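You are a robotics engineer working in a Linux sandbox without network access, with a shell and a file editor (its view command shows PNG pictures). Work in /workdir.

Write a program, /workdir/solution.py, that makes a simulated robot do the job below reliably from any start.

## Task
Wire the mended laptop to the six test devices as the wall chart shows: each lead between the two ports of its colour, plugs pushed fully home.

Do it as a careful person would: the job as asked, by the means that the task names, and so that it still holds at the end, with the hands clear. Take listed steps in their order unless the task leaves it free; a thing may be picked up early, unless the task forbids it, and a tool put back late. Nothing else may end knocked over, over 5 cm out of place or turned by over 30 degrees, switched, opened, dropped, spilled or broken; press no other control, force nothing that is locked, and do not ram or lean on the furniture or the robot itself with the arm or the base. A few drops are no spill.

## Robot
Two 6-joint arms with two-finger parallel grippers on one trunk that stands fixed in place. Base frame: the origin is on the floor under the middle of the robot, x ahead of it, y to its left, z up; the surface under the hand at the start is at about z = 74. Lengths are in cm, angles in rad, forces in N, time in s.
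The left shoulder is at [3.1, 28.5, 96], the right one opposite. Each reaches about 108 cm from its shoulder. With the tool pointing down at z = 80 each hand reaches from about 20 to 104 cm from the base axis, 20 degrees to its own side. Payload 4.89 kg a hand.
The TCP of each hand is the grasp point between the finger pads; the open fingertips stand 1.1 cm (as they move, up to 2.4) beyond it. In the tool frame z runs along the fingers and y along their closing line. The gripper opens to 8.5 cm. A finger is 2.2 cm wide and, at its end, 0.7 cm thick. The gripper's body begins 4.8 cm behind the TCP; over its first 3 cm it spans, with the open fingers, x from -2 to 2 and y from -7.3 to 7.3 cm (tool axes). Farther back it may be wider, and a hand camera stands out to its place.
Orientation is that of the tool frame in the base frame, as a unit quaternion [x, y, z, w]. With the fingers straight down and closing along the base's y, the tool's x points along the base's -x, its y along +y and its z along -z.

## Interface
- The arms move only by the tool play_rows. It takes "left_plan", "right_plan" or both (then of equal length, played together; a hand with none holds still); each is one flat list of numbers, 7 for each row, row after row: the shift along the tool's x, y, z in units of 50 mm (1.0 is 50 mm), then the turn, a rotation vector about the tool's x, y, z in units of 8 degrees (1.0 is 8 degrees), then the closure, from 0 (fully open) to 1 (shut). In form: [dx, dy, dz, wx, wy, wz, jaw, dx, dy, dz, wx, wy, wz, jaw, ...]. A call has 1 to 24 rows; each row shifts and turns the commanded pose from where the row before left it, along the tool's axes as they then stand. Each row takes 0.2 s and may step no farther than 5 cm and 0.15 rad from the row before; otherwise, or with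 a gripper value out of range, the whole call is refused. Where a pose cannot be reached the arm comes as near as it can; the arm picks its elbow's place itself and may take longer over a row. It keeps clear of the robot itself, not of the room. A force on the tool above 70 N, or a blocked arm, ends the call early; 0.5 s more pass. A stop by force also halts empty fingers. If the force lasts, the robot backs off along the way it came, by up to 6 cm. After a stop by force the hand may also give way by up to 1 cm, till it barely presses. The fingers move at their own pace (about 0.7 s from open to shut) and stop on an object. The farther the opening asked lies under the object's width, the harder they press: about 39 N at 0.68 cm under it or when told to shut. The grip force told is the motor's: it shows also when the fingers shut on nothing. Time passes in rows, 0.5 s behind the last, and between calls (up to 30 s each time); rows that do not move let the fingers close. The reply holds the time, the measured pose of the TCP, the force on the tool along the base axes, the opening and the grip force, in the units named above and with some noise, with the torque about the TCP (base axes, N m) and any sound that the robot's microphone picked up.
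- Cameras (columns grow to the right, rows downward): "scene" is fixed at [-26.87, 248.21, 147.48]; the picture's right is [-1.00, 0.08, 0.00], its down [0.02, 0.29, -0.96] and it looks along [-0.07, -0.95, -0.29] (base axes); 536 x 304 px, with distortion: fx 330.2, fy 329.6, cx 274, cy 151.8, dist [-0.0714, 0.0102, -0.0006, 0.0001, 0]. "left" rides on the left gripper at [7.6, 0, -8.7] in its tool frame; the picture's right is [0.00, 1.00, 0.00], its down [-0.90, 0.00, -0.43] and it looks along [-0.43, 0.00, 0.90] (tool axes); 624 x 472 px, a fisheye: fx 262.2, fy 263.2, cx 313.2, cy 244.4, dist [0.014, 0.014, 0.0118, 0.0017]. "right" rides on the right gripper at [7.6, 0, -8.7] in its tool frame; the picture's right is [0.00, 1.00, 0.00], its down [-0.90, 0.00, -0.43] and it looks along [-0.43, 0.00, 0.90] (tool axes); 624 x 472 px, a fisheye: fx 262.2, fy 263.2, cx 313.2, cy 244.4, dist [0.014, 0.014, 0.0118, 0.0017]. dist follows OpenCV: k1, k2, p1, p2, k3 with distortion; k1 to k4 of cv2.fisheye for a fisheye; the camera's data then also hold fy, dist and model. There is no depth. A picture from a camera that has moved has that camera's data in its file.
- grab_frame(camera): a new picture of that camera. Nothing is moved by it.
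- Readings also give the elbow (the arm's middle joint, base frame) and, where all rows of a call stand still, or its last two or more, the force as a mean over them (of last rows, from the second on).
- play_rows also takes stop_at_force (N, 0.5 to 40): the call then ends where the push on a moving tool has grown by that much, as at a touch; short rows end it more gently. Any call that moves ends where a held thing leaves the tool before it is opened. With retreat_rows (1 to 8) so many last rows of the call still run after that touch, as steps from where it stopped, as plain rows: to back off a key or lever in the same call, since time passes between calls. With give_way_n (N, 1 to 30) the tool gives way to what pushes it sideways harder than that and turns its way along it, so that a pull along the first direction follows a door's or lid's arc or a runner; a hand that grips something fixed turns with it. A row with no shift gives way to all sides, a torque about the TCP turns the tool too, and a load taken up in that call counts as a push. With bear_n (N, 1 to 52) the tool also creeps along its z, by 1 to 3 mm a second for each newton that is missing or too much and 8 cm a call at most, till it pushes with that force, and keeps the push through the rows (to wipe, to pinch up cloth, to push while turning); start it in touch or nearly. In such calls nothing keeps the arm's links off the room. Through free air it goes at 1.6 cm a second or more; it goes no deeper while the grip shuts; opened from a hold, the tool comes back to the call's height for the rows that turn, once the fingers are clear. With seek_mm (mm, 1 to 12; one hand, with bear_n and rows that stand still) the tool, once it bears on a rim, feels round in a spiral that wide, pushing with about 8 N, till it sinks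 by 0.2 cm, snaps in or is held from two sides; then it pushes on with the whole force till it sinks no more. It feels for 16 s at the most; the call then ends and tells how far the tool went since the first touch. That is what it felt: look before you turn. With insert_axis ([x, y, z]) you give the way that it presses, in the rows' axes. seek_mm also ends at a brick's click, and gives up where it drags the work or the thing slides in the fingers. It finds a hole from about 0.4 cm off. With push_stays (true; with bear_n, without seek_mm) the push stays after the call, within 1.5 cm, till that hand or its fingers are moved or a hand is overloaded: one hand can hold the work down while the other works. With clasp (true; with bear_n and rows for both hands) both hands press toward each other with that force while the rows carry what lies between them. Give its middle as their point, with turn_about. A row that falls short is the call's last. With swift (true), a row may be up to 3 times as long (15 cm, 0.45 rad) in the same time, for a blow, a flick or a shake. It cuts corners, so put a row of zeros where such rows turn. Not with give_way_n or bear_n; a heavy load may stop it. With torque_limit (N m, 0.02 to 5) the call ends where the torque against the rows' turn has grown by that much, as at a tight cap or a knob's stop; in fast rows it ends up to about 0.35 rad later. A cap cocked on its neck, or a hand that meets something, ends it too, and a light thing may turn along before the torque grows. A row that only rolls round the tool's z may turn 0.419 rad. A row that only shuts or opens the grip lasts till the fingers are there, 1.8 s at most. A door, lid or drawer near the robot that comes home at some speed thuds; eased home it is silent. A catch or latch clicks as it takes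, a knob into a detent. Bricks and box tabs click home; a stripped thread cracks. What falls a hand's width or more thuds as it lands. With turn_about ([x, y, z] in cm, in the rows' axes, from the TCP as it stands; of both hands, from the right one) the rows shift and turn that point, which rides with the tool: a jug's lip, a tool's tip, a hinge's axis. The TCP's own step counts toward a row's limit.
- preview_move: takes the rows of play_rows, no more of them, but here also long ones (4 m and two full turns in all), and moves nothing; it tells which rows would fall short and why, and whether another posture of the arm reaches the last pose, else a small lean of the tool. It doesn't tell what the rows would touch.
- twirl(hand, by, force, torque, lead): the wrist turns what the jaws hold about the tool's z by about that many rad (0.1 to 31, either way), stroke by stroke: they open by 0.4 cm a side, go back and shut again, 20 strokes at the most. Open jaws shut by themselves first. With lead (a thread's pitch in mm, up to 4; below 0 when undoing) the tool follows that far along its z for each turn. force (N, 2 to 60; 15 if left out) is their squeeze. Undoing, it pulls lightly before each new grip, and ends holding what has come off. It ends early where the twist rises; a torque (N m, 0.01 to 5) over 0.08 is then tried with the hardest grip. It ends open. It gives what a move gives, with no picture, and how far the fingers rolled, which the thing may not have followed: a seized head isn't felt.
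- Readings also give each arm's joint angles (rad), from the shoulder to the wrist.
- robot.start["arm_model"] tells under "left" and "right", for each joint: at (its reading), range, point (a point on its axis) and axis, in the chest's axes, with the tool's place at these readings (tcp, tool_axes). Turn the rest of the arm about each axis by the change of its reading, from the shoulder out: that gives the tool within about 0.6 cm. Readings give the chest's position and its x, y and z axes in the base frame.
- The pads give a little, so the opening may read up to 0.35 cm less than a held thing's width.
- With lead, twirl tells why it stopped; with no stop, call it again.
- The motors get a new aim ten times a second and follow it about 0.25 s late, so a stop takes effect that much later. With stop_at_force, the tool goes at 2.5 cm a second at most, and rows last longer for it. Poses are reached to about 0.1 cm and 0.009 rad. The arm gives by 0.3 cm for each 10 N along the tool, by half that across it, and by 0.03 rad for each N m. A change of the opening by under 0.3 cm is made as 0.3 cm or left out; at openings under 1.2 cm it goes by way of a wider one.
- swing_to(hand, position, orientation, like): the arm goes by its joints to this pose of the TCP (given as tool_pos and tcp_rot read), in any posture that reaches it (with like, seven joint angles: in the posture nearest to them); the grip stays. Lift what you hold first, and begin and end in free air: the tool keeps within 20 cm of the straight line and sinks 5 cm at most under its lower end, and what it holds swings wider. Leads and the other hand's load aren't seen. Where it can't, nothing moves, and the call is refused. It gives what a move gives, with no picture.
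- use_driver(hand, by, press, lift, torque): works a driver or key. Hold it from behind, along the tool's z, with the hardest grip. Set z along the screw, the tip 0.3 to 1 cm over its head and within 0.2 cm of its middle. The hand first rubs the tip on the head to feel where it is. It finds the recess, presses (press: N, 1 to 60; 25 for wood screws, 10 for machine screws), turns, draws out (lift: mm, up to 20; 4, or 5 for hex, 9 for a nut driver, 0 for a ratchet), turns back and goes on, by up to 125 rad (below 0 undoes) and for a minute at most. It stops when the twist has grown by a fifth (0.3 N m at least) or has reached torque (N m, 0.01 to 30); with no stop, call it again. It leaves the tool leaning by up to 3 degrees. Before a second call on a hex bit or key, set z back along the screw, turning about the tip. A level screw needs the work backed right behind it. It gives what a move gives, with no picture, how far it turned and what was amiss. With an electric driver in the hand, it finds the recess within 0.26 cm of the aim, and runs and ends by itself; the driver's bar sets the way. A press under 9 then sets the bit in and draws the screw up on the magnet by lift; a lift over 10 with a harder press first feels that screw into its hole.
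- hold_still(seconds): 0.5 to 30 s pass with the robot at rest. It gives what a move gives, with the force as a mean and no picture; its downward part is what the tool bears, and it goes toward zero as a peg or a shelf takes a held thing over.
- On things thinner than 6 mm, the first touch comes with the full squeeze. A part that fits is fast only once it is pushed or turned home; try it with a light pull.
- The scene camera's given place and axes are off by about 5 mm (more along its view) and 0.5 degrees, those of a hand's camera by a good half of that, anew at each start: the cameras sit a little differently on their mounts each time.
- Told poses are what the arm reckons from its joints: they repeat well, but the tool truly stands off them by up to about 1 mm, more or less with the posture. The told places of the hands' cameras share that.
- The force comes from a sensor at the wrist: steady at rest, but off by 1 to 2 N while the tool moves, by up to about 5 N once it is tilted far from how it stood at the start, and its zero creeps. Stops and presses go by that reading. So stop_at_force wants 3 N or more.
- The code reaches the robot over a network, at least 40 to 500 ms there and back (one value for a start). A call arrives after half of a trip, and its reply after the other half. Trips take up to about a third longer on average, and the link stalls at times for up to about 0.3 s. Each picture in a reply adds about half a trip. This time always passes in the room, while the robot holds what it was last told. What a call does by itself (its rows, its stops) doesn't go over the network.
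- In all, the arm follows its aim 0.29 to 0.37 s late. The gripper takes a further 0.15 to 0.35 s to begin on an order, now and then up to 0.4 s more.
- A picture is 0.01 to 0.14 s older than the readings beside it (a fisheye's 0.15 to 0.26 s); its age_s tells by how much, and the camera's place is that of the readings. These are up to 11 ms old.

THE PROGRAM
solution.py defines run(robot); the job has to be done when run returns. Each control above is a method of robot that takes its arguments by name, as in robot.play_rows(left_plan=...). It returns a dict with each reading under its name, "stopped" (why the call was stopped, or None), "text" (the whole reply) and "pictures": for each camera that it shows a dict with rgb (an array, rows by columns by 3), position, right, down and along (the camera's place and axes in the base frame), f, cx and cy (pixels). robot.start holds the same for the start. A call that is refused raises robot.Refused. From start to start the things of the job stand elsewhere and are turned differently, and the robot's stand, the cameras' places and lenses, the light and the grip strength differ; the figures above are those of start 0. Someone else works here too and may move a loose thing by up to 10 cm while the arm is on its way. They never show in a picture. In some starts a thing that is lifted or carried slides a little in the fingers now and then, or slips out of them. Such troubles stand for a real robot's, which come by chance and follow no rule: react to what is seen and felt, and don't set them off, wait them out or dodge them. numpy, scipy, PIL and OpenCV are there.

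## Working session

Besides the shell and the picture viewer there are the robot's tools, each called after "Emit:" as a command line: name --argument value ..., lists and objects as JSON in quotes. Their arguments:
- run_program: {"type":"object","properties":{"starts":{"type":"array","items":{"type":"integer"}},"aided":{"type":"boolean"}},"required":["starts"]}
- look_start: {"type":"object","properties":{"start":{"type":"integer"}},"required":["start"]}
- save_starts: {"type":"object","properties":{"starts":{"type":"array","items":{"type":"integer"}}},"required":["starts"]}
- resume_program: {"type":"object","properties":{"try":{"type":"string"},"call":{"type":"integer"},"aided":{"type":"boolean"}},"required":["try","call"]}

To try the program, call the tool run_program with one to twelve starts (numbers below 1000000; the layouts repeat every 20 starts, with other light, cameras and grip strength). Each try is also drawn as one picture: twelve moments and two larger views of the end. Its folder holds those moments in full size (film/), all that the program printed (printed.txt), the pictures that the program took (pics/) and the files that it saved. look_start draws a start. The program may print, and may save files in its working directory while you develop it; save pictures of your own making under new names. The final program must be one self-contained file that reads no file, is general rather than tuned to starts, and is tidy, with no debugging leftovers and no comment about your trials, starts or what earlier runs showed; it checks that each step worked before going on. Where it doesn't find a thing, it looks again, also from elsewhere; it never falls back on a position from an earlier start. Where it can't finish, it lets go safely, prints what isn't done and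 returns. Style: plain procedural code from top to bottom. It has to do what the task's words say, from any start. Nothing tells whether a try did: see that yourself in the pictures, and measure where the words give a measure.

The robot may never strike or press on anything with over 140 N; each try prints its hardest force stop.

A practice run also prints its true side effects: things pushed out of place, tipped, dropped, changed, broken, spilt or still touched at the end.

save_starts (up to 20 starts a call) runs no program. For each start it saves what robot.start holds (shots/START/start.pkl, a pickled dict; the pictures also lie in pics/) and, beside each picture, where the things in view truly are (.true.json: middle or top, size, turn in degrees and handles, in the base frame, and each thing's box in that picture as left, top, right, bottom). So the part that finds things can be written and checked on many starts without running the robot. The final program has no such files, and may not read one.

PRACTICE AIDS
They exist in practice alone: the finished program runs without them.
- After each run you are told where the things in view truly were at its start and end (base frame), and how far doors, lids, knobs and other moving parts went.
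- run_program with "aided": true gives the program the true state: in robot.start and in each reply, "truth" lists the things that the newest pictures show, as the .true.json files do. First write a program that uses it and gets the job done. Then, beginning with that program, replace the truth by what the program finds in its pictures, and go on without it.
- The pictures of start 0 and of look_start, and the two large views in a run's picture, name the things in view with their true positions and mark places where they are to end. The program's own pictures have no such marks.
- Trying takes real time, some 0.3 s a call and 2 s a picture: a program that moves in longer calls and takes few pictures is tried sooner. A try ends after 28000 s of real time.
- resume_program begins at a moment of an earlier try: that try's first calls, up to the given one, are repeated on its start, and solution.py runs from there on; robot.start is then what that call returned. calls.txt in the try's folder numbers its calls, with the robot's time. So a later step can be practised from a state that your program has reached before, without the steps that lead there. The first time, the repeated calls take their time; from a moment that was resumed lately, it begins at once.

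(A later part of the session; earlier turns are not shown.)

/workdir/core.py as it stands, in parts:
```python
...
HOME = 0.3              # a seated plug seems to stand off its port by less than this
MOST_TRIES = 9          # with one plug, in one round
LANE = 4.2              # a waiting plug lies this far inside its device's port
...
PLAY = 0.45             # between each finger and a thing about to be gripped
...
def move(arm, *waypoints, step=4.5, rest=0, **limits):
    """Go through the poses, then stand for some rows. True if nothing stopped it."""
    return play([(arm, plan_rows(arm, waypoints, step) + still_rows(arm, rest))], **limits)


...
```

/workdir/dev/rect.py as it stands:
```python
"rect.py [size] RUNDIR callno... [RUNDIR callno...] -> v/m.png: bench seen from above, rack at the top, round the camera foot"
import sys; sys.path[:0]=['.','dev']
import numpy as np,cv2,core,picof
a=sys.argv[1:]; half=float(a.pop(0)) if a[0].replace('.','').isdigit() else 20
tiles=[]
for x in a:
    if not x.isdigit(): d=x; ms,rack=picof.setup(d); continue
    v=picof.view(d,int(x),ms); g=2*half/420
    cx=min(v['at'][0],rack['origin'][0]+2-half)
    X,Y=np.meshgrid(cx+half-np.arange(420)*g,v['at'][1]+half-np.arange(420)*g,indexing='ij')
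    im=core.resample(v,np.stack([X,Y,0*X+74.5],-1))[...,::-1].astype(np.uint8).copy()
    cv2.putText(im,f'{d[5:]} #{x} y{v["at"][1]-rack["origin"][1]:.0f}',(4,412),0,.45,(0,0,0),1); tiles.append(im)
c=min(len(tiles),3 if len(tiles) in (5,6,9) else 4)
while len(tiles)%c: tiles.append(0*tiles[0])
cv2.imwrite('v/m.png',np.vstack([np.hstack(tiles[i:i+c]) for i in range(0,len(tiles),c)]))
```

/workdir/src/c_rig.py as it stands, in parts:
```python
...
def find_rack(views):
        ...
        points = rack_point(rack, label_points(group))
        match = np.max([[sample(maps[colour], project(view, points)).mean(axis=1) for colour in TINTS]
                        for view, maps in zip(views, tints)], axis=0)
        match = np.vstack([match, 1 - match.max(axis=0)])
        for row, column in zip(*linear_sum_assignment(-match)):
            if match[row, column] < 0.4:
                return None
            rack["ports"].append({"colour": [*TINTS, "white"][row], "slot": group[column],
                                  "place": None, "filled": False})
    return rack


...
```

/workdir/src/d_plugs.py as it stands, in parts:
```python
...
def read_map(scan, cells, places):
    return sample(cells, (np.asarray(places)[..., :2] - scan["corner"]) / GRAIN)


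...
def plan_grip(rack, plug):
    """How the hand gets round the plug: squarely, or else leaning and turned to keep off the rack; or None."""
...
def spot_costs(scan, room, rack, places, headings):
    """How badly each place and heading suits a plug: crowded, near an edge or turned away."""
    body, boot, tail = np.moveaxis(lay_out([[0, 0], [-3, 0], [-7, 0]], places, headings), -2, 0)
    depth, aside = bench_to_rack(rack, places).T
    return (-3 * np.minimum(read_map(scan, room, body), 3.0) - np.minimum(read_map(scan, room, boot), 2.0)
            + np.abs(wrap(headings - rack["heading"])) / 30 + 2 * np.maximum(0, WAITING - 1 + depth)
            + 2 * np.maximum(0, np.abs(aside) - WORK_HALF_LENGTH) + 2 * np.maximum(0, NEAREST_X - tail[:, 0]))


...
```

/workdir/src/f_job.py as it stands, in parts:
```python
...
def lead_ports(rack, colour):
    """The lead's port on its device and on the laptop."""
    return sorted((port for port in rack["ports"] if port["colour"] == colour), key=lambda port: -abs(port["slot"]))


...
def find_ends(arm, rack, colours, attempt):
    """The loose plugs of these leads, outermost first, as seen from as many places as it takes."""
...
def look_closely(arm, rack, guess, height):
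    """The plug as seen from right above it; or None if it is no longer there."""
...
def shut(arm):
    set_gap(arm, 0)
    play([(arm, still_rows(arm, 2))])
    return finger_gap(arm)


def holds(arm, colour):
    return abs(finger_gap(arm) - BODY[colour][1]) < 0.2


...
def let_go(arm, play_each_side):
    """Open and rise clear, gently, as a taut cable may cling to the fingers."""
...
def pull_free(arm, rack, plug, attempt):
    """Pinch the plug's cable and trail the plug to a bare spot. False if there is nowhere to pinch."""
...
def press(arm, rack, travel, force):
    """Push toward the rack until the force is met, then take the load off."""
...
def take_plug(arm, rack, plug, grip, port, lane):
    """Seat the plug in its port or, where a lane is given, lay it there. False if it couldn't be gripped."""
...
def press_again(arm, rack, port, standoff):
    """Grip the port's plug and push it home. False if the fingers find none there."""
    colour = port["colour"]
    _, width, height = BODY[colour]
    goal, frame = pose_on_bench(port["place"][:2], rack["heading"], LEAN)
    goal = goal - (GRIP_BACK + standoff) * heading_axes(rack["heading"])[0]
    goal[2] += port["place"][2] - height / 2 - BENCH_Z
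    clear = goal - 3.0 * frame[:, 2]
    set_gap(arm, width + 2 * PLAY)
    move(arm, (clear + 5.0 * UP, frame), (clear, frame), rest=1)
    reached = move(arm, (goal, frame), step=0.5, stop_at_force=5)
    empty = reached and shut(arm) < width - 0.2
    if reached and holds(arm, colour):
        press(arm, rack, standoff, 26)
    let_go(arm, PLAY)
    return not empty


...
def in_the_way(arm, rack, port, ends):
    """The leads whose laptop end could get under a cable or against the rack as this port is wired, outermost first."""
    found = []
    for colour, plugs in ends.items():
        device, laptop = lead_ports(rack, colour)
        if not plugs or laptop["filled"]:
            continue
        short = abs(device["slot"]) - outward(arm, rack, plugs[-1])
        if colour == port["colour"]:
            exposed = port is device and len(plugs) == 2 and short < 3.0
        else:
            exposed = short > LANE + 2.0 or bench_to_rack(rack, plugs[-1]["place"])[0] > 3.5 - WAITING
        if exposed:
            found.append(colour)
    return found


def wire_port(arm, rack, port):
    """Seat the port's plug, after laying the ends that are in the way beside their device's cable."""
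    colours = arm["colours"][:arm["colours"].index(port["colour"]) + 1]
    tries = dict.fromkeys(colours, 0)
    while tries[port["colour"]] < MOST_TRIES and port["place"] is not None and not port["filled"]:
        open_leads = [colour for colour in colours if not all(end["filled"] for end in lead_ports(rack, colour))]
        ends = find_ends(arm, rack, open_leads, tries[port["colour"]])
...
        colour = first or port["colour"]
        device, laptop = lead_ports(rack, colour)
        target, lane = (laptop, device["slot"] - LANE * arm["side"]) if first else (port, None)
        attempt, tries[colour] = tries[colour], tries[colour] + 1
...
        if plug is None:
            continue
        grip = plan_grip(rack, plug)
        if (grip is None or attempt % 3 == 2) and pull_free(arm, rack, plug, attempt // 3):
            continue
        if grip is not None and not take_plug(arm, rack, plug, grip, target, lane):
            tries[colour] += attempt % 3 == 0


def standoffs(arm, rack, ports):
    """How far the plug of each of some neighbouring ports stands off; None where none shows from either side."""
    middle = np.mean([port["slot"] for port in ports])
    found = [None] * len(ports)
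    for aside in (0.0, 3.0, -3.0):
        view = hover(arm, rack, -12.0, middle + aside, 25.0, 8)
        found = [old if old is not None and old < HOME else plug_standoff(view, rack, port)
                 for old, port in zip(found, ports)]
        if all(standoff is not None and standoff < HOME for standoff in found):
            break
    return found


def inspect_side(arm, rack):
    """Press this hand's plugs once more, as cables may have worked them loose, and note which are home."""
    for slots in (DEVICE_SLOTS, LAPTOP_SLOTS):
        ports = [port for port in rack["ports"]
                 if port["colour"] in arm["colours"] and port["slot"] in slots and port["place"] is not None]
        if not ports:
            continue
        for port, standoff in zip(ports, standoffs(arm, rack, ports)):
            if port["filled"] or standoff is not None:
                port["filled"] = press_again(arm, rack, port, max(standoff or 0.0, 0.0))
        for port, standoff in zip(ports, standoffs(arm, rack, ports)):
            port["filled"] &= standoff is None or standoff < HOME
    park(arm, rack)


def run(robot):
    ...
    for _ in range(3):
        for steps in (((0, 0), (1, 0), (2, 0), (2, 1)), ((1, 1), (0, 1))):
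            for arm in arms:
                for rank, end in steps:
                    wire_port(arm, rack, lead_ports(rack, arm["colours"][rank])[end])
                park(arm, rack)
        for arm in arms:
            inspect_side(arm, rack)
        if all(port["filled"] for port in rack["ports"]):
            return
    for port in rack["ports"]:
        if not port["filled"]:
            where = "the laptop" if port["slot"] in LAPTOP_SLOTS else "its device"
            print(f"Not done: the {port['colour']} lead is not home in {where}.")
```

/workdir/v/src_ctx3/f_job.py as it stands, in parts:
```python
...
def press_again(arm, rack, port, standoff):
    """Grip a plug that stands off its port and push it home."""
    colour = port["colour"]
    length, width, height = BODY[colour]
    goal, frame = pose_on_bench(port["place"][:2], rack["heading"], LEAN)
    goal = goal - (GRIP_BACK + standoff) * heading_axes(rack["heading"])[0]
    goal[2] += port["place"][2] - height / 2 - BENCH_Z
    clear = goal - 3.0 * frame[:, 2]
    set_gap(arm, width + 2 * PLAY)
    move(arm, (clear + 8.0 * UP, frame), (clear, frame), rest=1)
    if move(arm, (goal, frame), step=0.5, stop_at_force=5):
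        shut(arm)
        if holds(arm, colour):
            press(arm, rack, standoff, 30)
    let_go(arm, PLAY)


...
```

Emit:
run_program --starts '[1,8,13,19,5,12]'

```text
start 1: the program ran to its end; ended at 1201 s after 497 calls; force stops 0; side effects: none; picture: runs/018_start1/film.png
truly, at the start (base frame, cm): yellow lead middle [42.0, 21.8, 74.4]; yellow plug middle [54.1, 16.8, 74.5], turned -99.0 degrees; yellow plug middle [54.9, 23.3, 74.5], turned -98.0 degrees; blue lead middle [55.1, -1.7, 74.3]; blue plug middle [68.3, -2.3, 74.6], turned -78.0 degrees; blue plug middle [66.9, 4.2, 74.6], turned -78.0 degrees; purple lead middle [50.1, 18.0, 74.3]; purple plug middle [61.8, 12.4, 74.5], turned -101.0 degrees; purple plug middle [63.1, 18.8, 74.5], turned -101.0 degrees; red lead middle [44.0, -14.8, 74.3]; red plug middle [56.4, -10.6, 74.5], turned -86.0 degrees; red plug middle [56.8, -17.2, 74.5], turned -86.0 degrees; white lead middle [52.9, -14.5, 74.7]; white plug middle [65.5, -11.9, 74.5], turned -92.0 degrees; white plug middle [65.3, -18.5, 74.5], turned -92.0 degrees; green lead middle [52.4, -33.4, 74.3]
truly, at the end (base frame, cm): yellow lead middle [61.2, 20.2, 76.4]; yellow plug middle [71.7, 6.0, 78.3], turned -90.0 degrees; yellow plug middle [71.7, 34.5, 78.3], turned -90.0 degrees; blue lead middle [59.8, 9.8, 75.8]; blue plug middle [72.0, 2.0, 78.3], turned -90.0 degrees; blue plug middle [72.0, 18.0, 78.3], turned -90.0 degrees; purple lead middle [61.1, 12.1, 76.4]; purple plug middle [71.7, -2.0, 78.3], turned -90.0 degrees; purple plug middle [71.7, 26.2, 78.3], turned -90.0 degrees; red lead middle [61.2, -20.1, 76.1]; red plug middle [71.7, -6.0, 78.3], turned -90.0 degrees; red plug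 middle [71.7, -34.2, 78.3], turned -90.0 degrees; white lead middle [59.8, -19.3, 76.1]; white plug middle [71.7, -10.0, 78.3], turned -90.0 degrees; white plug middle [71.7, -26.0, 78.3], turned -90.0 degrees; green lead middle [61.3, -28.3, 76.3]

start 8: the program ran to its end; ended at 1239 s after 491 calls; force stops 0; side effects: none; picture: runs/018_start8/film.png
truly, at the start (base frame, cm): yellow lead middle [50.6, 22.0, 74.4]; yellow plug middle [63.4, 19.9, 74.5], turned -85.0 degrees; yellow plug middle [62.8, 26.5, 74.5], turned -85.0 degrees; blue lead middle [56.2, 7.0, 74.4]; blue plug middle [68.7, 3.3, 74.6], turned -92.0 degrees; blue plug middle [69.3, 9.7, 74.6], turned -89.0 degrees; purple lead middle [59.5, 20.5, 74.3]; purple plug middle [72.4, 19.0, 74.5], turned -82.0 degrees; purple plug middle [71.5, 25.5, 74.5], turned -82.0 degrees; red lead middle [55.7, -22.0, 74.3]; red plug middle [68.3, -18.9, 74.5], turned -90.0 degrees; red plug middle [68.1, -25.4, 74.5], turned -93.0 degrees; white lead middle [58.3, -2.3, 74.4]; white plug middle [70.7, -4.2, 74.5], turned -117.0 degrees; white plug middle [68.9, -10.8, 74.5], turned -114.0 degrees; green lead middle [54.6, -35.8, 74.4]
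truly, at the end (base frame, cm): yellow lead middle [66.2, 25.2, 76.4]; yellow plug middle [76.7, 11.0, 78.3], turned -90.0 degrees; yellow plug middle [76.7, 39.5, 78.3], turned -90.0 degrees; blue lead middle [64.8, 15.3, 75.8]; blue plug middle [77.0, 7.0, 78.3], turned -90.0 degrees; blue plug middle [77.0, 23.0, 78.3], turned -90.0 degrees; purple lead middle [66.2, 17.1, 76.3]; purple plug middle [76.7, 3.0, 78.3], turned -90.0 degrees; purple plug middle [76.7, 31.2, 78.3], turned -90.0 degrees; red lead middle [66.1, -15.2, 76.3]; red plug middle [76.7, -1.0, 78.3], turned -90.0 degrees; red plug middle [76.7, -29.2, 78.3], turned -90.0 degrees; white lead middle [65.9, -10.5, 75.8]; white plug middle [76.7, -5.0, 78.3], turned -90.0 degrees; white plug middle [76.7, -21.0, 78.3], turned -90.0 degrees; green lead middle [67.4, -23.3, 77.6]

start 13: the program ran to its end; ended at 1114 s after 519 calls; force stops 0; side effects: none; picture: runs/018_start13/film.png
truly, at the start (base frame, cm): yellow lead middle [52.5, 36.0, 74.3]; yellow plug middle [62.9, 28.1, 74.5], turned -113.0 degrees; yellow plug middle [65.4, 34.2, 74.5], turned -113.0 degrees; blue lead middle [53.5, 3.0, 74.6]; blue plug middle [67.2, 5.5, 74.7], turned -73.0 degrees; blue plug middle [62.9, 11.6, 74.6], turned -62.0 degrees; purple lead middle [53.4, 19.1, 74.3]; purple plug middle [66.2, 17.1, 74.5], turned -84.0 degrees; purple plug middle [65.6, 23.7, 74.5], turned -84.0 degrees; red lead middle [52.5, -18.1, 74.3]; red plug middle [65.1, -15.0, 74.5], turned -91.0 degrees; red plug middle [65.0, -21.6, 74.5], turned -91.0 degrees; white lead middle [53.7, 0.3, 74.3]; white plug middle [66.9, -0.2, 74.5], turned -111.0 degrees; white plug middle [64.5, -6.5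, 74.5], turned -104.0 degrees; green lead middle [54.2, -35.3, 74.3]
truly, at the end (base frame, cm): yellow lead middle [61.3, 25.3, 76.2]; yellow plug middle [71.7, 11.0, 78.3], turned -90.0 degrees; yellow plug middle [71.7, 39.5, 78.3], turned -90.0 degrees; blue lead middle [66.4, 10.1, 76.3]; blue plug middle [72.0, 7.0, 78.4], turned 90.0 degrees; blue plug middle [72.0, 23.0, 78.3], turned 90.0 degrees; purple lead middle [61.2, 17.2, 76.2]; purple plug middle [71.7, 3.0, 78.3], turned -90.0 degrees; purple plug middle [71.7, 31.2, 78.3], turned -90.0 degrees; red lead middle [61.2, -15.1, 76.2]; red plug middle [71.7, -1.0, 78.3], turned -90.0 degrees; red plug middle [71.7, -29.2, 78.3], turned -90.0 degrees; white lead middle [64.2, -6.5, 76.5]; white plug middle [71.7, -5.0, 78.3], turned -90.0 degrees; white plug middle [71.7, -21.0, 78.3], turned -90.0 degrees; green lead middle [61.3, -23.3, 76.2]

start 19: the program ran to its end; ended at 1099 s after 511 calls; force stops 0; side effects: none; picture: runs/018_start19/film.png
truly, at the start (base frame, cm): yellow lead middle [57.4, 31.1, 74.4]; yellow plug middle [70.2, 28.7, 74.6], turned -86.0 degrees; yellow plug middle [69.8, 35.3, 74.5], turned -86.0 degrees; blue lead middle [59.6, 10.8, 74.3]; blue plug middle [71.0, 4.2, 74.6], turned -106.0 degrees; blue plug middle [72.8, 10.5, 74.6], turned -106.0 degrees; purple lead middle [60.4, 23.3, 74.4]; purple plug middle [70.7, 15.4, 74.5], turned -113.0 degrees; purple plug middle [73.3, 21.5, 74.5], turned -113.0 degrees; red lead middle [56.9, -18.6, 74.3]; red plug middle [69.6, -19.6, 74.5], turned -105.0 degrees; red plug middle [68.0, -25.9, 74.5], turned -110.0 degrees; white lead middle [54.6, -8.5, 74.4]; white plug middle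 [67.8, -6.8, 74.5], turned -94.0 degrees; white plug middle [66.4, -13.1, 74.5], turned -97.0 degrees; green lead middle [50.2, -37.4, 74.3]
truly, at the end (base frame, cm): yellow lead middle [66.3, 19.8, 76.4]; yellow plug middle [76.7, 6.0, 78.3], turned -90.0 degrees; yellow plug middle [76.7, 34.5, 78.3], turned -90.0 degrees; blue lead middle [64.8, 9.9, 75.9]; blue plug middle [77.0, 2.0, 78.3], turned -90.0 degrees; blue plug middle [77.0, 18.0, 78.3], turned -90.0 degrees; purple lead middle [66.4, 12.9, 76.3]; purple plug middle [76.7, -2.0, 78.3], turned -90.0 degrees; purple plug middle [76.7, 26.2, 78.3], turned -90.0 degrees; red lead middle [66.1, -20.1, 76.4]; red plug middle [76.7, -6.0, 78.3], turned -90.0 degrees; red plug middle [76.7, -34.2, 78.3], turned -90.0 degrees; white lead middle [64.7, -18.0, 75.8]; white plug middle [76.7, -10.0, 78.3], turned -90.0 degrees; white plug middle [76.7, -26.0, 78.3], turned -90.0 degrees; green lead middle [66.3, -28.2, 76.4]

start 5: the program ran to its end; ended at 1034 s after 434 calls; force stops 0; side effects: none; picture: runs/018_start5/film.png
truly, at the start (base frame, cm): yellow lead middle [57.0, 11.7, 74.4]; yellow plug middle [69.7, 15.0, 74.6], turned -62.0 degrees; yellow plug middle [66.3, 20.5, 74.6], turned -62.0 degrees; blue lead middle [65.1, -2.1, 74.5]; blue plug middle [78.1, -3.3, 74.6], turned -81.0 degrees; blue plug middle [77.1, 3.3, 74.6], turned -81.0 degrees; purple lead middle [60.2, 13.3, 74.4]; purple plug middle [68.7, 3.4, 74.5], turned -124.0 degrees; purple plug middle [72.4, 8.9, 74.5], turned -125.0 degrees; red lead middle [62.5, -36.4, 74.3]; red plug middle [72.7, -28.3, 74.5], turned -66.0 degrees; red plug middle [75.4, -34.3, 74.5], turned -66.0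 degrees; white lead middle [59.0, -12.9, 74.3]; white plug middle [71.9, -14.8, 74.5], turned -113.0 degrees; white plug middle [69.3, -20.9, 74.5], turned -113.0 degrees; green lead middle [53.7, -42.6, 74.4]
truly, at the end (base frame, cm): yellow lead middle [75.4, 8.8, 77.8]; yellow plug middle [81.7, -4.0, 78.3], turned -90.0 degrees; yellow plug middle [81.7, 24.5, 78.3], turned -89.0 degrees; blue lead middle [70.0, -1.2, 75.7]; blue plug middle [82.0, -8.0, 78.3], turned -90.0 degrees; blue plug middle [82.0, 8.0, 78.3], turned -90.0 degrees; purple lead middle [73.2, 1.9, 77.0]; purple plug middle [81.7, -12.0, 78.3], turned -90.0 degrees; purple plug middle [81.7, 16.2, 78.3], turned -90.0 degrees; red lead middle [71.1, -30.1, 76.4]; red plug middle [81.7, -16.0, 78.3], turned -90.0 degrees; red plug middle [81.7, -44.2, 78.3], turned -90.0 degrees; white lead middle [69.7, -28.0, 75.9]; white plug middle [81.7, -20.0, 78.3], turned -90.0 degrees; white plug middle [81.7, -36.0, 78.3], turned -90.0 degrees; green lead middle [71.3, -38.3, 76.4]

start 12: the program ran to its end; ended at 939 s after 438 calls; force stops 0; side effects: none; picture: runs/018_start12/film.png
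truly, at the start (base frame, cm): yellow lead middle [59.7, 40.3, 74.3]; yellow plug middle [68.6, 30.8, 74.5], turned -122.0 degrees; yellow plug middle [72.1, 36.4, 74.5], turned -122.0 degrees; blue lead middle [63.2, 12.3, 74.3]; blue plug middle [72.9, 14.6, 74.6], turned -96.0 degrees; blue plug middle [73.6, 21.2, 74.6], turned -96.0 degrees; purple lead middle [51.5, 22.1, 74.3]; purple plug middle [63.2, 16.2, 74.5], turned -102.0 degrees; purple plug middle [64.5, 22.7, 74.5], turned -102.0 degrees; red lead middle [57.4, -25.3, 74.4]; red plug middle [63.3, -15.0, 74.5], turned -55.0 degrees; red plug middle [69.1, -17.9, 74.5], turned -45.0 degrees; white lead middle [56.1, -4.2, 74.3]; white plug middle [68.4, -0.1, 74.5], turned -87.0 degrees; white plug middle [68.8, -6.7, 74.5], turned -87.0 degrees; green lead middle [58.9, -28.8, 74.3]
truly, at the end (base frame, cm): yellow lead middle [66.3, 25.3, 76.1]; yellow plug middle [76.7, 11.0, 78.3], turned -90.0 degrees; yellow plug middle [76.7, 39.5, 78.3], turned -90.0 degrees; blue lead middle [66.3, 11.3, 76.0]; blue plug middle [77.0, 7.0, 78.3], turned -90.0 degrees; blue plug middle [77.0, 23.0, 78.3], turned -90.0 degrees; purple lead middle [66.2, 17.1, 76.1]; purple plug middle [76.7, 3.0, 78.3], turned -90.0 degrees; purple plug middle [76.7, 31.2, 78.3], turned -90.0 degrees; red lead middle [66.1, -15.2, 76.4]; red plug middle [76.7, -1.0, 78.3], turned -90.0 degrees; red plug middle [76.7, -29.2, 78.3], turned -90.0 degrees; white lead middle [64.7, -13.0, 75.9]; white plug middle [76.7, -5.0, 78.3], turned -90.0 degrees; white plug middle [76.7, -21.0, 78.3], turned -90.0 degrees; green lead middle [66.3, -23.3, 76.4]
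```

```bash
cd /workdir && cp -r src v/src_ctx5b && python dev/story.py runs/018_* | cut -c1-1200; for s in 1 8 13 19 5 12; do grep -c snap runs/018_start$s/log.txt; done
```

```text
018_start1 t=1201.3 | gre>-38 | gre>lane | red>-30 land0.45 GRIP_PLUG-NONE#56 . views2#72 | red>-30 land0.39 GRIP_PLUG-NONE#74 . views2#90 | red PULL#92 | red>-30 land0.34 GRIP_PLUG-NONE#107 . views2#123 | red>-30 | red@64°>lane | whi@66°>-22 | red>lane | whi@67°>-6 | yel>38 | yel>lane | pur>30 views2#263 | pur>lane views3#281 | blu>22 views3#304 | blu>6 | red>-2 | gre>-10 views3#367 | pur>2 hard | yel>10 **
018_start12 t=938.9 | gre>-38 | gre>lane | red>-30 views3#77 | red>lane views7#103 | whi>-22 views7#134 | whi>-6 | yel>38 | yel>lane | pur>30 | pur>lane | blu>22 | blu>6 views7#271 | red>-2 | gre>-10 | pur>2 | yel>10 hard **
018_start13 t=1113.6 | gre>-38 | gre>lane | red>-30 views2#75 | red>lane views3#93 | red>lane views2#109 | whi>-22 views3#132 | whi>-6 | yel>38 | yel>lane | pur>30 views7#216 | pur>lane views3#234 | pur>lane views7#260 | blu@95°>22 land0.96 GRIP_PLUG-NONE#262 views7#282 | blu@94° PULL#284 views3#301 | blu@107°>22 | blu@125°>6 (-0.07,7.8°#333) views3#348 | red>-2 | gre>-10 views3#391 | pur>2 | yel>10 **
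018_start19 t=1098.7 | gre>-38 | gre>lane | red>-30 views2#75 | red>lane views3#93 | red>lane | whi>-22 views2#128 | whi>-6 | yel>38 | yel>lane | pur(fetch)>30 GRIP_PLUG-NONE#183 views2#198 | yel>lane views2#214 | pur>30 | yel>lane GRIP_PLUG-NONE#235 | yel PLAN_GRIP-NONE#250 PULL#250 | yel>lane | pur>lane | blu>22 (-0.12,-1.1°#304) | blu>6 (-0.26,-2.7°#327) hard | red>-2 | gre>-10 hard | pur>2 | yel>10 **
018_start5 t=1034.1 | gre>-38 | gre>lane | red>-30 | red>lane views2#89 | whi>-22 | whi>-6 | yel>38 | yel>lane | pur>30 | yel>lane | pur>lane land0.37 GRIP_PLUG-NONE#196 . | blu>22 | blu>6 | red>-2 | gre>-10 | pur>2 | yel@76°>10 land0.49 GRIP_PLUG-NONE#309 . views2#325 | yel>10 **
018_start8 t=1238.6 | gre>-38 | gre@75°>lane | red>-30 | red>lane views2#89 | red>lane views2#105 | whi>-22 | whi>-6 | yel>38 land0.42 GRIP_PLUG-NONE#146 . views2#162 | yel>38 | yel>lane | pur>30 | pur>lane | pur>lane | blu>22 views2#263 | blu(fetch)>6 land1.18 GRIP_PLUG-NONE#265 views4#279 | blu(fetch) PULL#281 views2#296 | blu>6 | red>-2 | gre>-10 (0.00,9.1°#348) hard | pur>2 | yel>10 **
12
12
12
12
12
12
```

```bash
cd /workdir && for s in 13 19 8 12; do echo == $s; grep -E "^< (find_ends|bare_spot)|^  #[0-9]+ pic" runs/018_start$s/log.txt | awk '/pic/{n=$1;next} {print n,$0}' | sed -E 's/plug\([a-z]+,\[[^]]*\],/(/g; s/trust=//g; s/rack=//g' | awk '{n=substr($1,2)+0; if(n>70 && n<136) print}' | cut -c1-220; done; grep -E "^< (find_ends|bare_spot)|^  #[0-9]+ pic" runs/018_start13/log.txt | awk '/pic/{n=$1;next} {print n,$0}' | sed -E 's/plug\([a-z]+,\[[^]]*\],/(/g; s/trust=//g; s/rack=//g' | awk '{n=substr($1,2)+0; if(n>200 && n<330) print}' | cut -c1-220
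```

```text
== 13
#75 < find_ends {green: [(15,0.81,[-11.18 -32.94])], red: [(14,0.79,[ -8.07 -16.1 ])], white: [(-16,0.85,[-8.76 -7.45]), (-18,0.84,[-6.23 -1.16])]}
#77 < bare_spot [ 60.25 -25.  ]
#93 < find_ends {green: [(14,0.77,[-11.25 -32.93])], red: [(14,0.81,[-10.63 -23.99])], white: [(-16,0.84,[-8.74 -7.49]), (-20,0.86,[-6.28 -1.17])]}
#95 < bare_spot [ 60.25 -25.  ]
#109 < find_ends {green: [(18,0.60,[-11.97 -33.15])], red: [(16,0.82,[-10.89 -24.33])], white: [(-15,0.84,[-8.69 -7.48]), (-18,0.84,[-6.25 -1.14])]}
#132 < find_ends {green: [(17,0.71,[-11.03 -32.93])], red: [(16,0.82,[-10.92 -24.36])], white: [(12,0.82,[-4.24 -0.71])]}
== 19
#75 < find_ends {green: [(16,0.79,[-11.4  -32.96])], red: [(20,0.80,[ -8.07 -15.72])], white: [(-6,0.83,[-11.87  -9.23]), (-2,0.85,[-10.37  -2.76])]}
#77 < bare_spot [ 65.25 -30.  ]
#93 < find_ends {green: [(19,0.70,[-11.14 -32.84])], red: [(18,0.81,[-10.43 -23.69])], white: [(-6,0.84,[-11.89  -9.25]), (-3,0.84,[-10.33  -2.81])]}
#95 < bare_spot [ 65.25 -30.  ]
#107 < find_ends {green: [(19,0.66,[-11.49 -32.81])], red: [(17,0.80,[-10.86 -24.12])], white: [(-4,0.75,[-11.85  -8.93]), (1,0.65,[-10.29  -2.43])]}
#128 < find_ends {green: [(19,0.65,[-11.64 -32.88])], red: [(18,0.80,[-11.19 -24.25])], white: [(33,0.88,[-10.25  -2.94])]}
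== 8
#73 < find_ends {green: [(58,0.72,[-12.26 -33.33])], red: [(6,0.82,[ -9.73 -19.91])], white: [(-23,0.79,[ -9.3 -11.6]), (-24,0.62,[-7.45 -4.94])]}
#75 < bare_spot [ 65.25 -25.  ]
#89 < find_ends {green: [(57,0.62,[-12.09 -33.07])], red: [(23,0.80,[-10.34 -23.72])], white: [(-25,0.77,[ -9.28 -11.83]), (-26,0.86,[-7.43 -5.21])]}
#91 < bare_spot [ 65.25 -25.  ]
#105 < find_ends {green: [(57,0.63,[-12.09 -33.09])], red: [(19,0.79,[-11.21 -24.49])], white: [(-25,0.82,[ -9.3  -11.82]), (-26,0.87,[-7.45 -5.2 ])]}
#124 < find_ends {green: [(58,0.62,[-12.12 -33.1 ])], red: [(20,0.80,[-11.22 -24.45])], white: [(3,0.70,[-2.78 -4.73])]}
== 12
#77 < find_ends {green: [(18,0.64,[-11.23 -32.71])], red: [(41,0.75,[-14.73 -16.05])], white: [(1,0.76,[-9.09 -7.82]), (4,0.79,[-9.49 -1.13])]}
#79 < bare_spot [ 65. -25.]
#103 < find_ends {green: [(19,0.55,[-11.36 -32.64])], red: [(15,0.79,[-10.71 -24.06])], white: [(2,0.75,[-9.17 -7.76]), (3,0.73,[-9.66 -1.28])]}
#134 < find_ends {green: [(18,0.55,[-11.43 -32.79])], red: [(16,0.80,[-10.71 -24.04])], white: [(35,0.78,[-9.37 -1.31])]}
#216 < find_ends {yellow: [(-14,0.85,[-11.5  33.2])], purple: [(-11,0.80,[-6.92 16.24])], blue: [(98,0.75,[-14.79   2.97]), (-63,0.60,[-13.54  -0.62])]}
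#218 < bare_spot [60.25 27.  ]
#234 < find_ends {yellow: [(-17,0.81,[-11.26  32.96])], purple: [(-15,0.82,[-10.61  23.95])], blue: [(98,0.76,[-14.8    3.05]), (-63,0.60,[-13.49  -0.67])]}
#236 < bare_spot [60.25 27.  ]
#260 < find_ends {yellow: [(-21,0.73,[-11.12  33.02])], purple: [(-17,0.81,[-10.88  24.26])], blue: [(98,0.74,[-14.75   2.85]), (-63,0.59,[-13.53  -0.69])]}
#282 < find_ends {yellow: [(-20,0.72,[-11.22  32.99])], purple: [(-17,0.82,[-10.92  24.29])], blue: [(97,0.75,[-14.75   3.01]), (-62,0.59,[-13.52  -0.66])]}
#301 < find_ends {yellow: [(-21,0.73,[-11.12  32.98])], purple: [(-18,0.82,[-11.02  24.29])], blue: [(110,0.66,[-28.27   8.37]), (70,0.73,[-23.12   6.37])]}
#320 < find_ends {yellow: [(-19,0.61,[-11.69  33.12])], purple: [(-18,0.83,[-11.03  24.28])], blue: [(124,0.84,[-10.66  21.  ])]}
```

```bash
cd /workdir && rm -f v/m.png && python dev/rect.py 16 runs/018_start13 95 134 262 284 303 322 runs/018_start12 105 136 runs/018_start8 91 265 runs/018_start19 235 250 || grep -E "pic" runs/018_start13/log.txt | awk '{print $1}' | tr '\n' ' '
```

```text
(no output)
```

View /workdir/v/m.png

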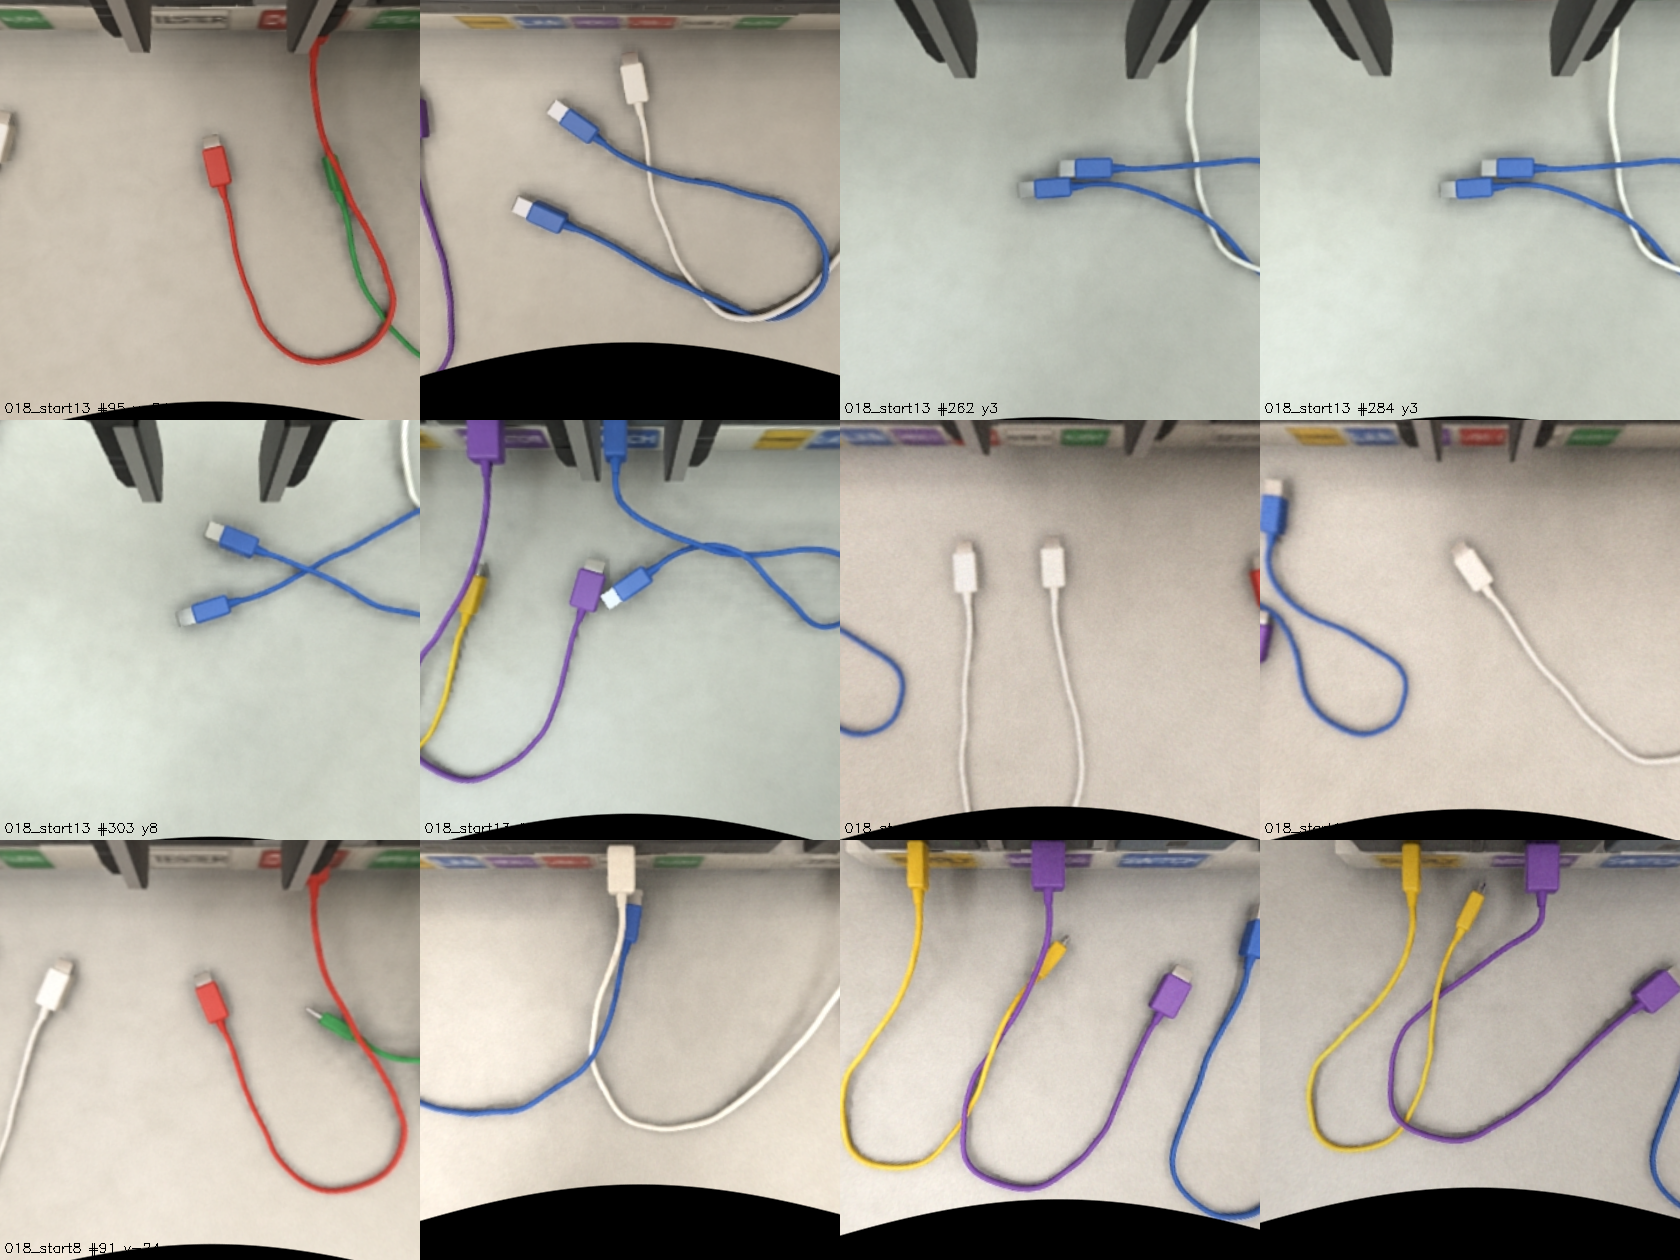

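```bash
cd /workdir && sed -n '/#56 pic/,/#128 /p' runs/018_start1/log.txt | grep -E "^<|^>|FORCE" | grep -vE "let_go|in_the|take_plug|> grip_plug|> put_down|find_ends" | cut -c1-200; rm -f v/m.png; python dev/rect.py 13 runs/018_start1 56 74 92 107 125 runs/018_start8 146 runs/018_start5 196 309
```

```text
< look_closely plug(red,[ 56.81 -17.34],2,trust=0.86,rack=[-16.44 -13.34])
< plan_grip {place: [ 56.56 -17.35], heading: 2.10, lean: 12.00, reverse: 0.00, entry: [ 56.56 -17.35], top: 1.25, gap: 2.60, square: True}
  #61 t=133.6 r n=10 {'stop_at_force': 3.5} p=[ 56.06 -17.32  76.99] F=[0.2 0.3 0.8] T=[-0.07  0.05 -0.03] gap=2.59 stopped in row 5 (right hand): FORCE
< come_down 0.45
< grip_plug None
< bare_spot [ 60.25 -21.34]
  #66 t=147.6 r n=13 {'stop_at_force': 4} p=[ 59.74 -21.38  77.1 ] F=[0.5 0.5 0.7] T=[-0.06  0.05 -0.05] gap=1.73 stopped in row 13 (right hand): FORCE
< put_down None
< look_closely plug(red,[ 60.54 -21.29],-5,trust=0.86,rack=[-12.71 -17.29])
< plan_grip {place: [ 60.29 -21.27], heading: -5.25, lean: 12.00, reverse: 0.00, entry: [ 60.29 -21.27], top: 1.25, gap: 2.60, square: True}
  #79 t=175.3 r n=11 {'stop_at_force': 3.5} p=[ 59.81 -21.23  76.93] F=[0.5 0.  0.8] T=[ 0.03  0.07 -0.02] gap=2.59 stopped in row 7 (right hand): FORCE
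< come_down 0.39
< grip_plug None
< bare_spot [ 60.25 -22.29]
  #84 t=187.4 r n=13 {'stop_at_force': 4} p=[ 59.72 -22.24  77.  ] F=[1.1 0.1 1.2] T=[ 0.04  0.09 -0.03] gap=1.73 stopped in row 13 (right hand): FORCE
< put_down None
< look_closely plug(red,[ 60.43 -22.16],-4,trust=0.86,rack=[-12.82 -18.16])
< plan_grip {place: [ 60.19 -22.15], heading: -4.20, lean: 12.00, reverse: 0.00, entry: [ 60.19 -22.15], top: 1.25, gap: 2.60, square: True}
> pull_free [right, plug(red,[ 60.43 -22.16],-4,trust=0.86,rack=[-12.82 -18.16]), 0]
< look_closely plug(red,[ 60.42 -22.21],-4,trust=0.85,rack=[-12.83 -18.21])
< plan_pulls [{place: [ 42.62 -22.47], heading: -10.20, lean: 0.00, entry: [ 42.62 -22.47], top: 5.50, gap: 2.80, cost: -8.00, shift: [-4.  0.], swing: 9.69}, {place: [ 41.64 -22.24], heading: -16.20,
  #99 t=218.4 r n=11 {'stop_at_force': 3.5} p=[ 42.63 -22.45  76.41] F=[0.6 0.2 0.6] T=[0.   0.07 0.  ] gap=2.8 stopped in row 9 (right hand): FORCE
< come_down 0.05
< pull_free True
< look_closely plug(red,[ 56.4  -22.57],-10,trust=0.86,rack=[-16.85 -18.57])
< plan_grip {place: [ 56.16 -22.52], heading: -9.75, lean: 12.00, reverse: 0.00, entry: [ 56.07 -23.02], top: 1.25, gap: 2.60, square: True}
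  #112 t=247.0 r n=11 {'stop_at_force': 3.5} p=[ 55.67 -22.43  76.88] F=[ 0.4 -0.2  0.8] T=[ 0.05  0.06 -0.04] gap=2.59 stopped in row 8 (right hand): FORCE
< come_down 0.34
< grip_plug None
< bare_spot [ 60.25 -25.57]
  #117 t=261.2 r n=13 {'stop_at_force': 4} p=[ 59.72 -25.61  77.  ] F=[ 1.1 -0.1  0.2] T=[ 0.04  0.13 -0.03] gap=1.68 stopped in row 13 (right hand): FORCE
< put_down None
< look_closely plug(red,[ 60.48 -25.52],-5,trust=0.86,rack=[-12.77 -21.52])
< plan_grip {place: [ 60.23 -25.5 ], heading: -5.25, lean: 12.00, reverse: 0.00, entry: [ 60.23 -25.5 ], top: 1.25, gap: 2.60, square: True}
```

View /workdir/v/m.png

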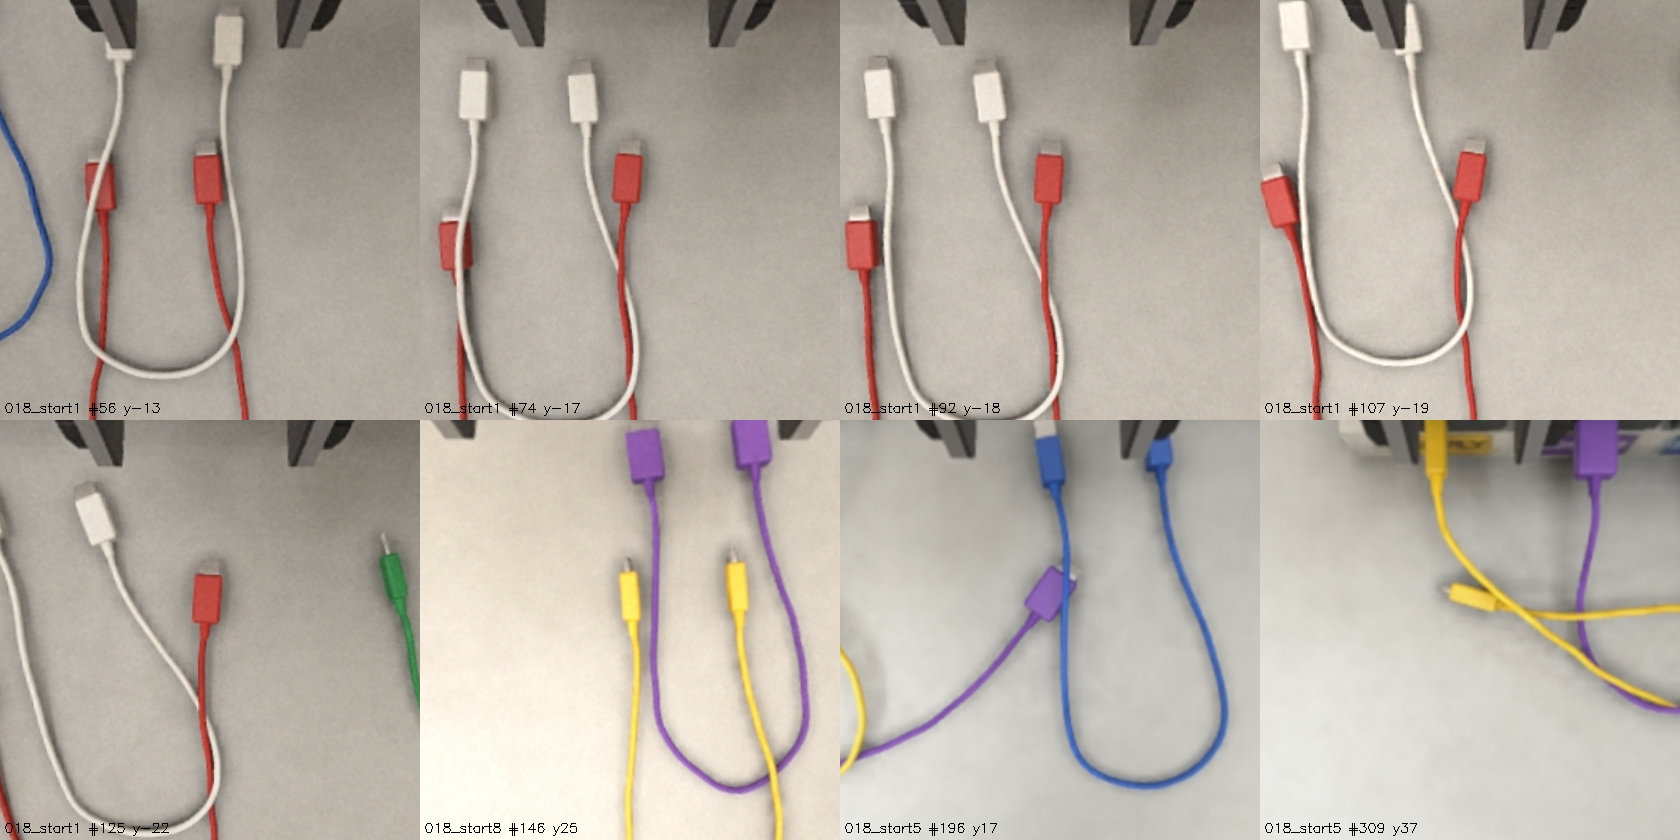

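```bash
cd /workdir && python - <<'E'
p='src/d_plugs.py'; s=open(p).read()
s=s.replace('''    return (-3 * np.minimum(read_map(scan, room, body), 3.0) - np.minimum(read_map(scan, room, boot), 2.0)
''','''    return (-np.interp(read_map(scan, room, body), [0, 3, 7], [0, 9, 12]) - np.minimum(read_map(scan, room, boot), 2)
''')
open(p,'w').write(s)
p='src/c_rig.py'; s=open(p).read()
s=s.replace('''"place": None, "filled": False})''','''"place": None, "filled": False, "home": False})''')
open(p,'w').write(s)
p='src/f_job.py'; s=open(p).read()
s=s.replace("short > LANE + 2.0 or","short > LANE + 2.7 or")
old=s[s.index('def wire_port'):s.index('def standoffs')]
new='''def wire_port(arm, rack, port):
    """Seat the port's plug, after laying the ends that are in the way beside their device's cable."""
    colours = arm["colours"][:arm["colours"].index(port["colour"]) + 1]
    tries = dict.fromkeys(colours, 0)
    missed = None
    while tries[port["colour"]] < MOST_TRIES and port["place"] is not None and not port["filled"]:
        open_leads = [colour for colour in colours if not all(end["filled"] for end in lead_ports(rack, colour))]
        ends = find_ends(arm, rack, open_leads, tries[port["colour"]])
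        first = next((colour for colour in in_the_way(arm, rack, port, ends) if tries[colour] < 4), None)
        colour = first or port["colour"]
        device, laptop = lead_ports(rack, colour)
        target, lane = (laptop, device["slot"] - LANE * arm["side"]) if first else (port, None)
        tries[colour] += 1
        plug = look_closely(arm, rack, ends[colour][0 if target is device else -1], 24.0) if ends[colour] else None
        if plug is None:
            continue
        grip = plan_grip(rack, plug)
        if (grip is None or missed == colour) and pull_free(arm, rack, plug, (tries[colour] - 1) // 2):
            missed = None
        elif grip is not None:
            missed = None if take_plug(arm, rack, plug, grip, target, lane) else colour


'''
s=s.replace(old,new)
s=s.replace('''    """Grip the port's plug and push it home. False if the fingers find none there."""''','''    """Feel whether a plug is in the port, and push it home."""''')
s=s.replace('''    reached = move(arm, (goal, frame), step=0.5, stop_at_force=5)
    empty = reached and shut(arm) < width - 0.2
    if reached and holds(arm, colour):
        press(arm, rack, standoff, 26)
    let_go(arm, PLAY)
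    return not empty
''','''    if move(arm, (goal, frame), step=0.5, stop_at_force=5):
        port["filled"] = shut(arm) > width - 0.2
        if holds(arm, colour):
            press(arm, rack, standoff, 26)
    let_go(arm, PLAY)
''')
s=s.replace('''                port["filled"] = press_again(arm, rack, port, max(standoff or 0.0, 0.0))''','''                press_again(arm, rack, port, max(standoff or 0.0, 0.0))''')
s=s.replace('''            port["filled"] &= standoff is None or standoff < HOME''','''            port["home"] = port["filled"] and (standoff is None or standoff < HOME)''')
s=s.replace('''        if all(port["filled"] for port in rack["ports"]):
            return
    for port in rack["ports"]:
        if not port["filled"]:''','''        if all(port["home"] for port in rack["ports"]):
            return
    for port in rack["ports"]:
        if not port["home"]:''')
open(p,'w').write(s)
p='dev/log.py'; s=open(p).read()
s=s.replace('''{v["slot"]},{v["place"]})\'''','''{v["slot"]},{v["place"]},{v["filled"]})\'''')
open(p,'w').write(s)
E
./build.sh dev/log.py && python -c "import core"
```

```text
(no output)
```

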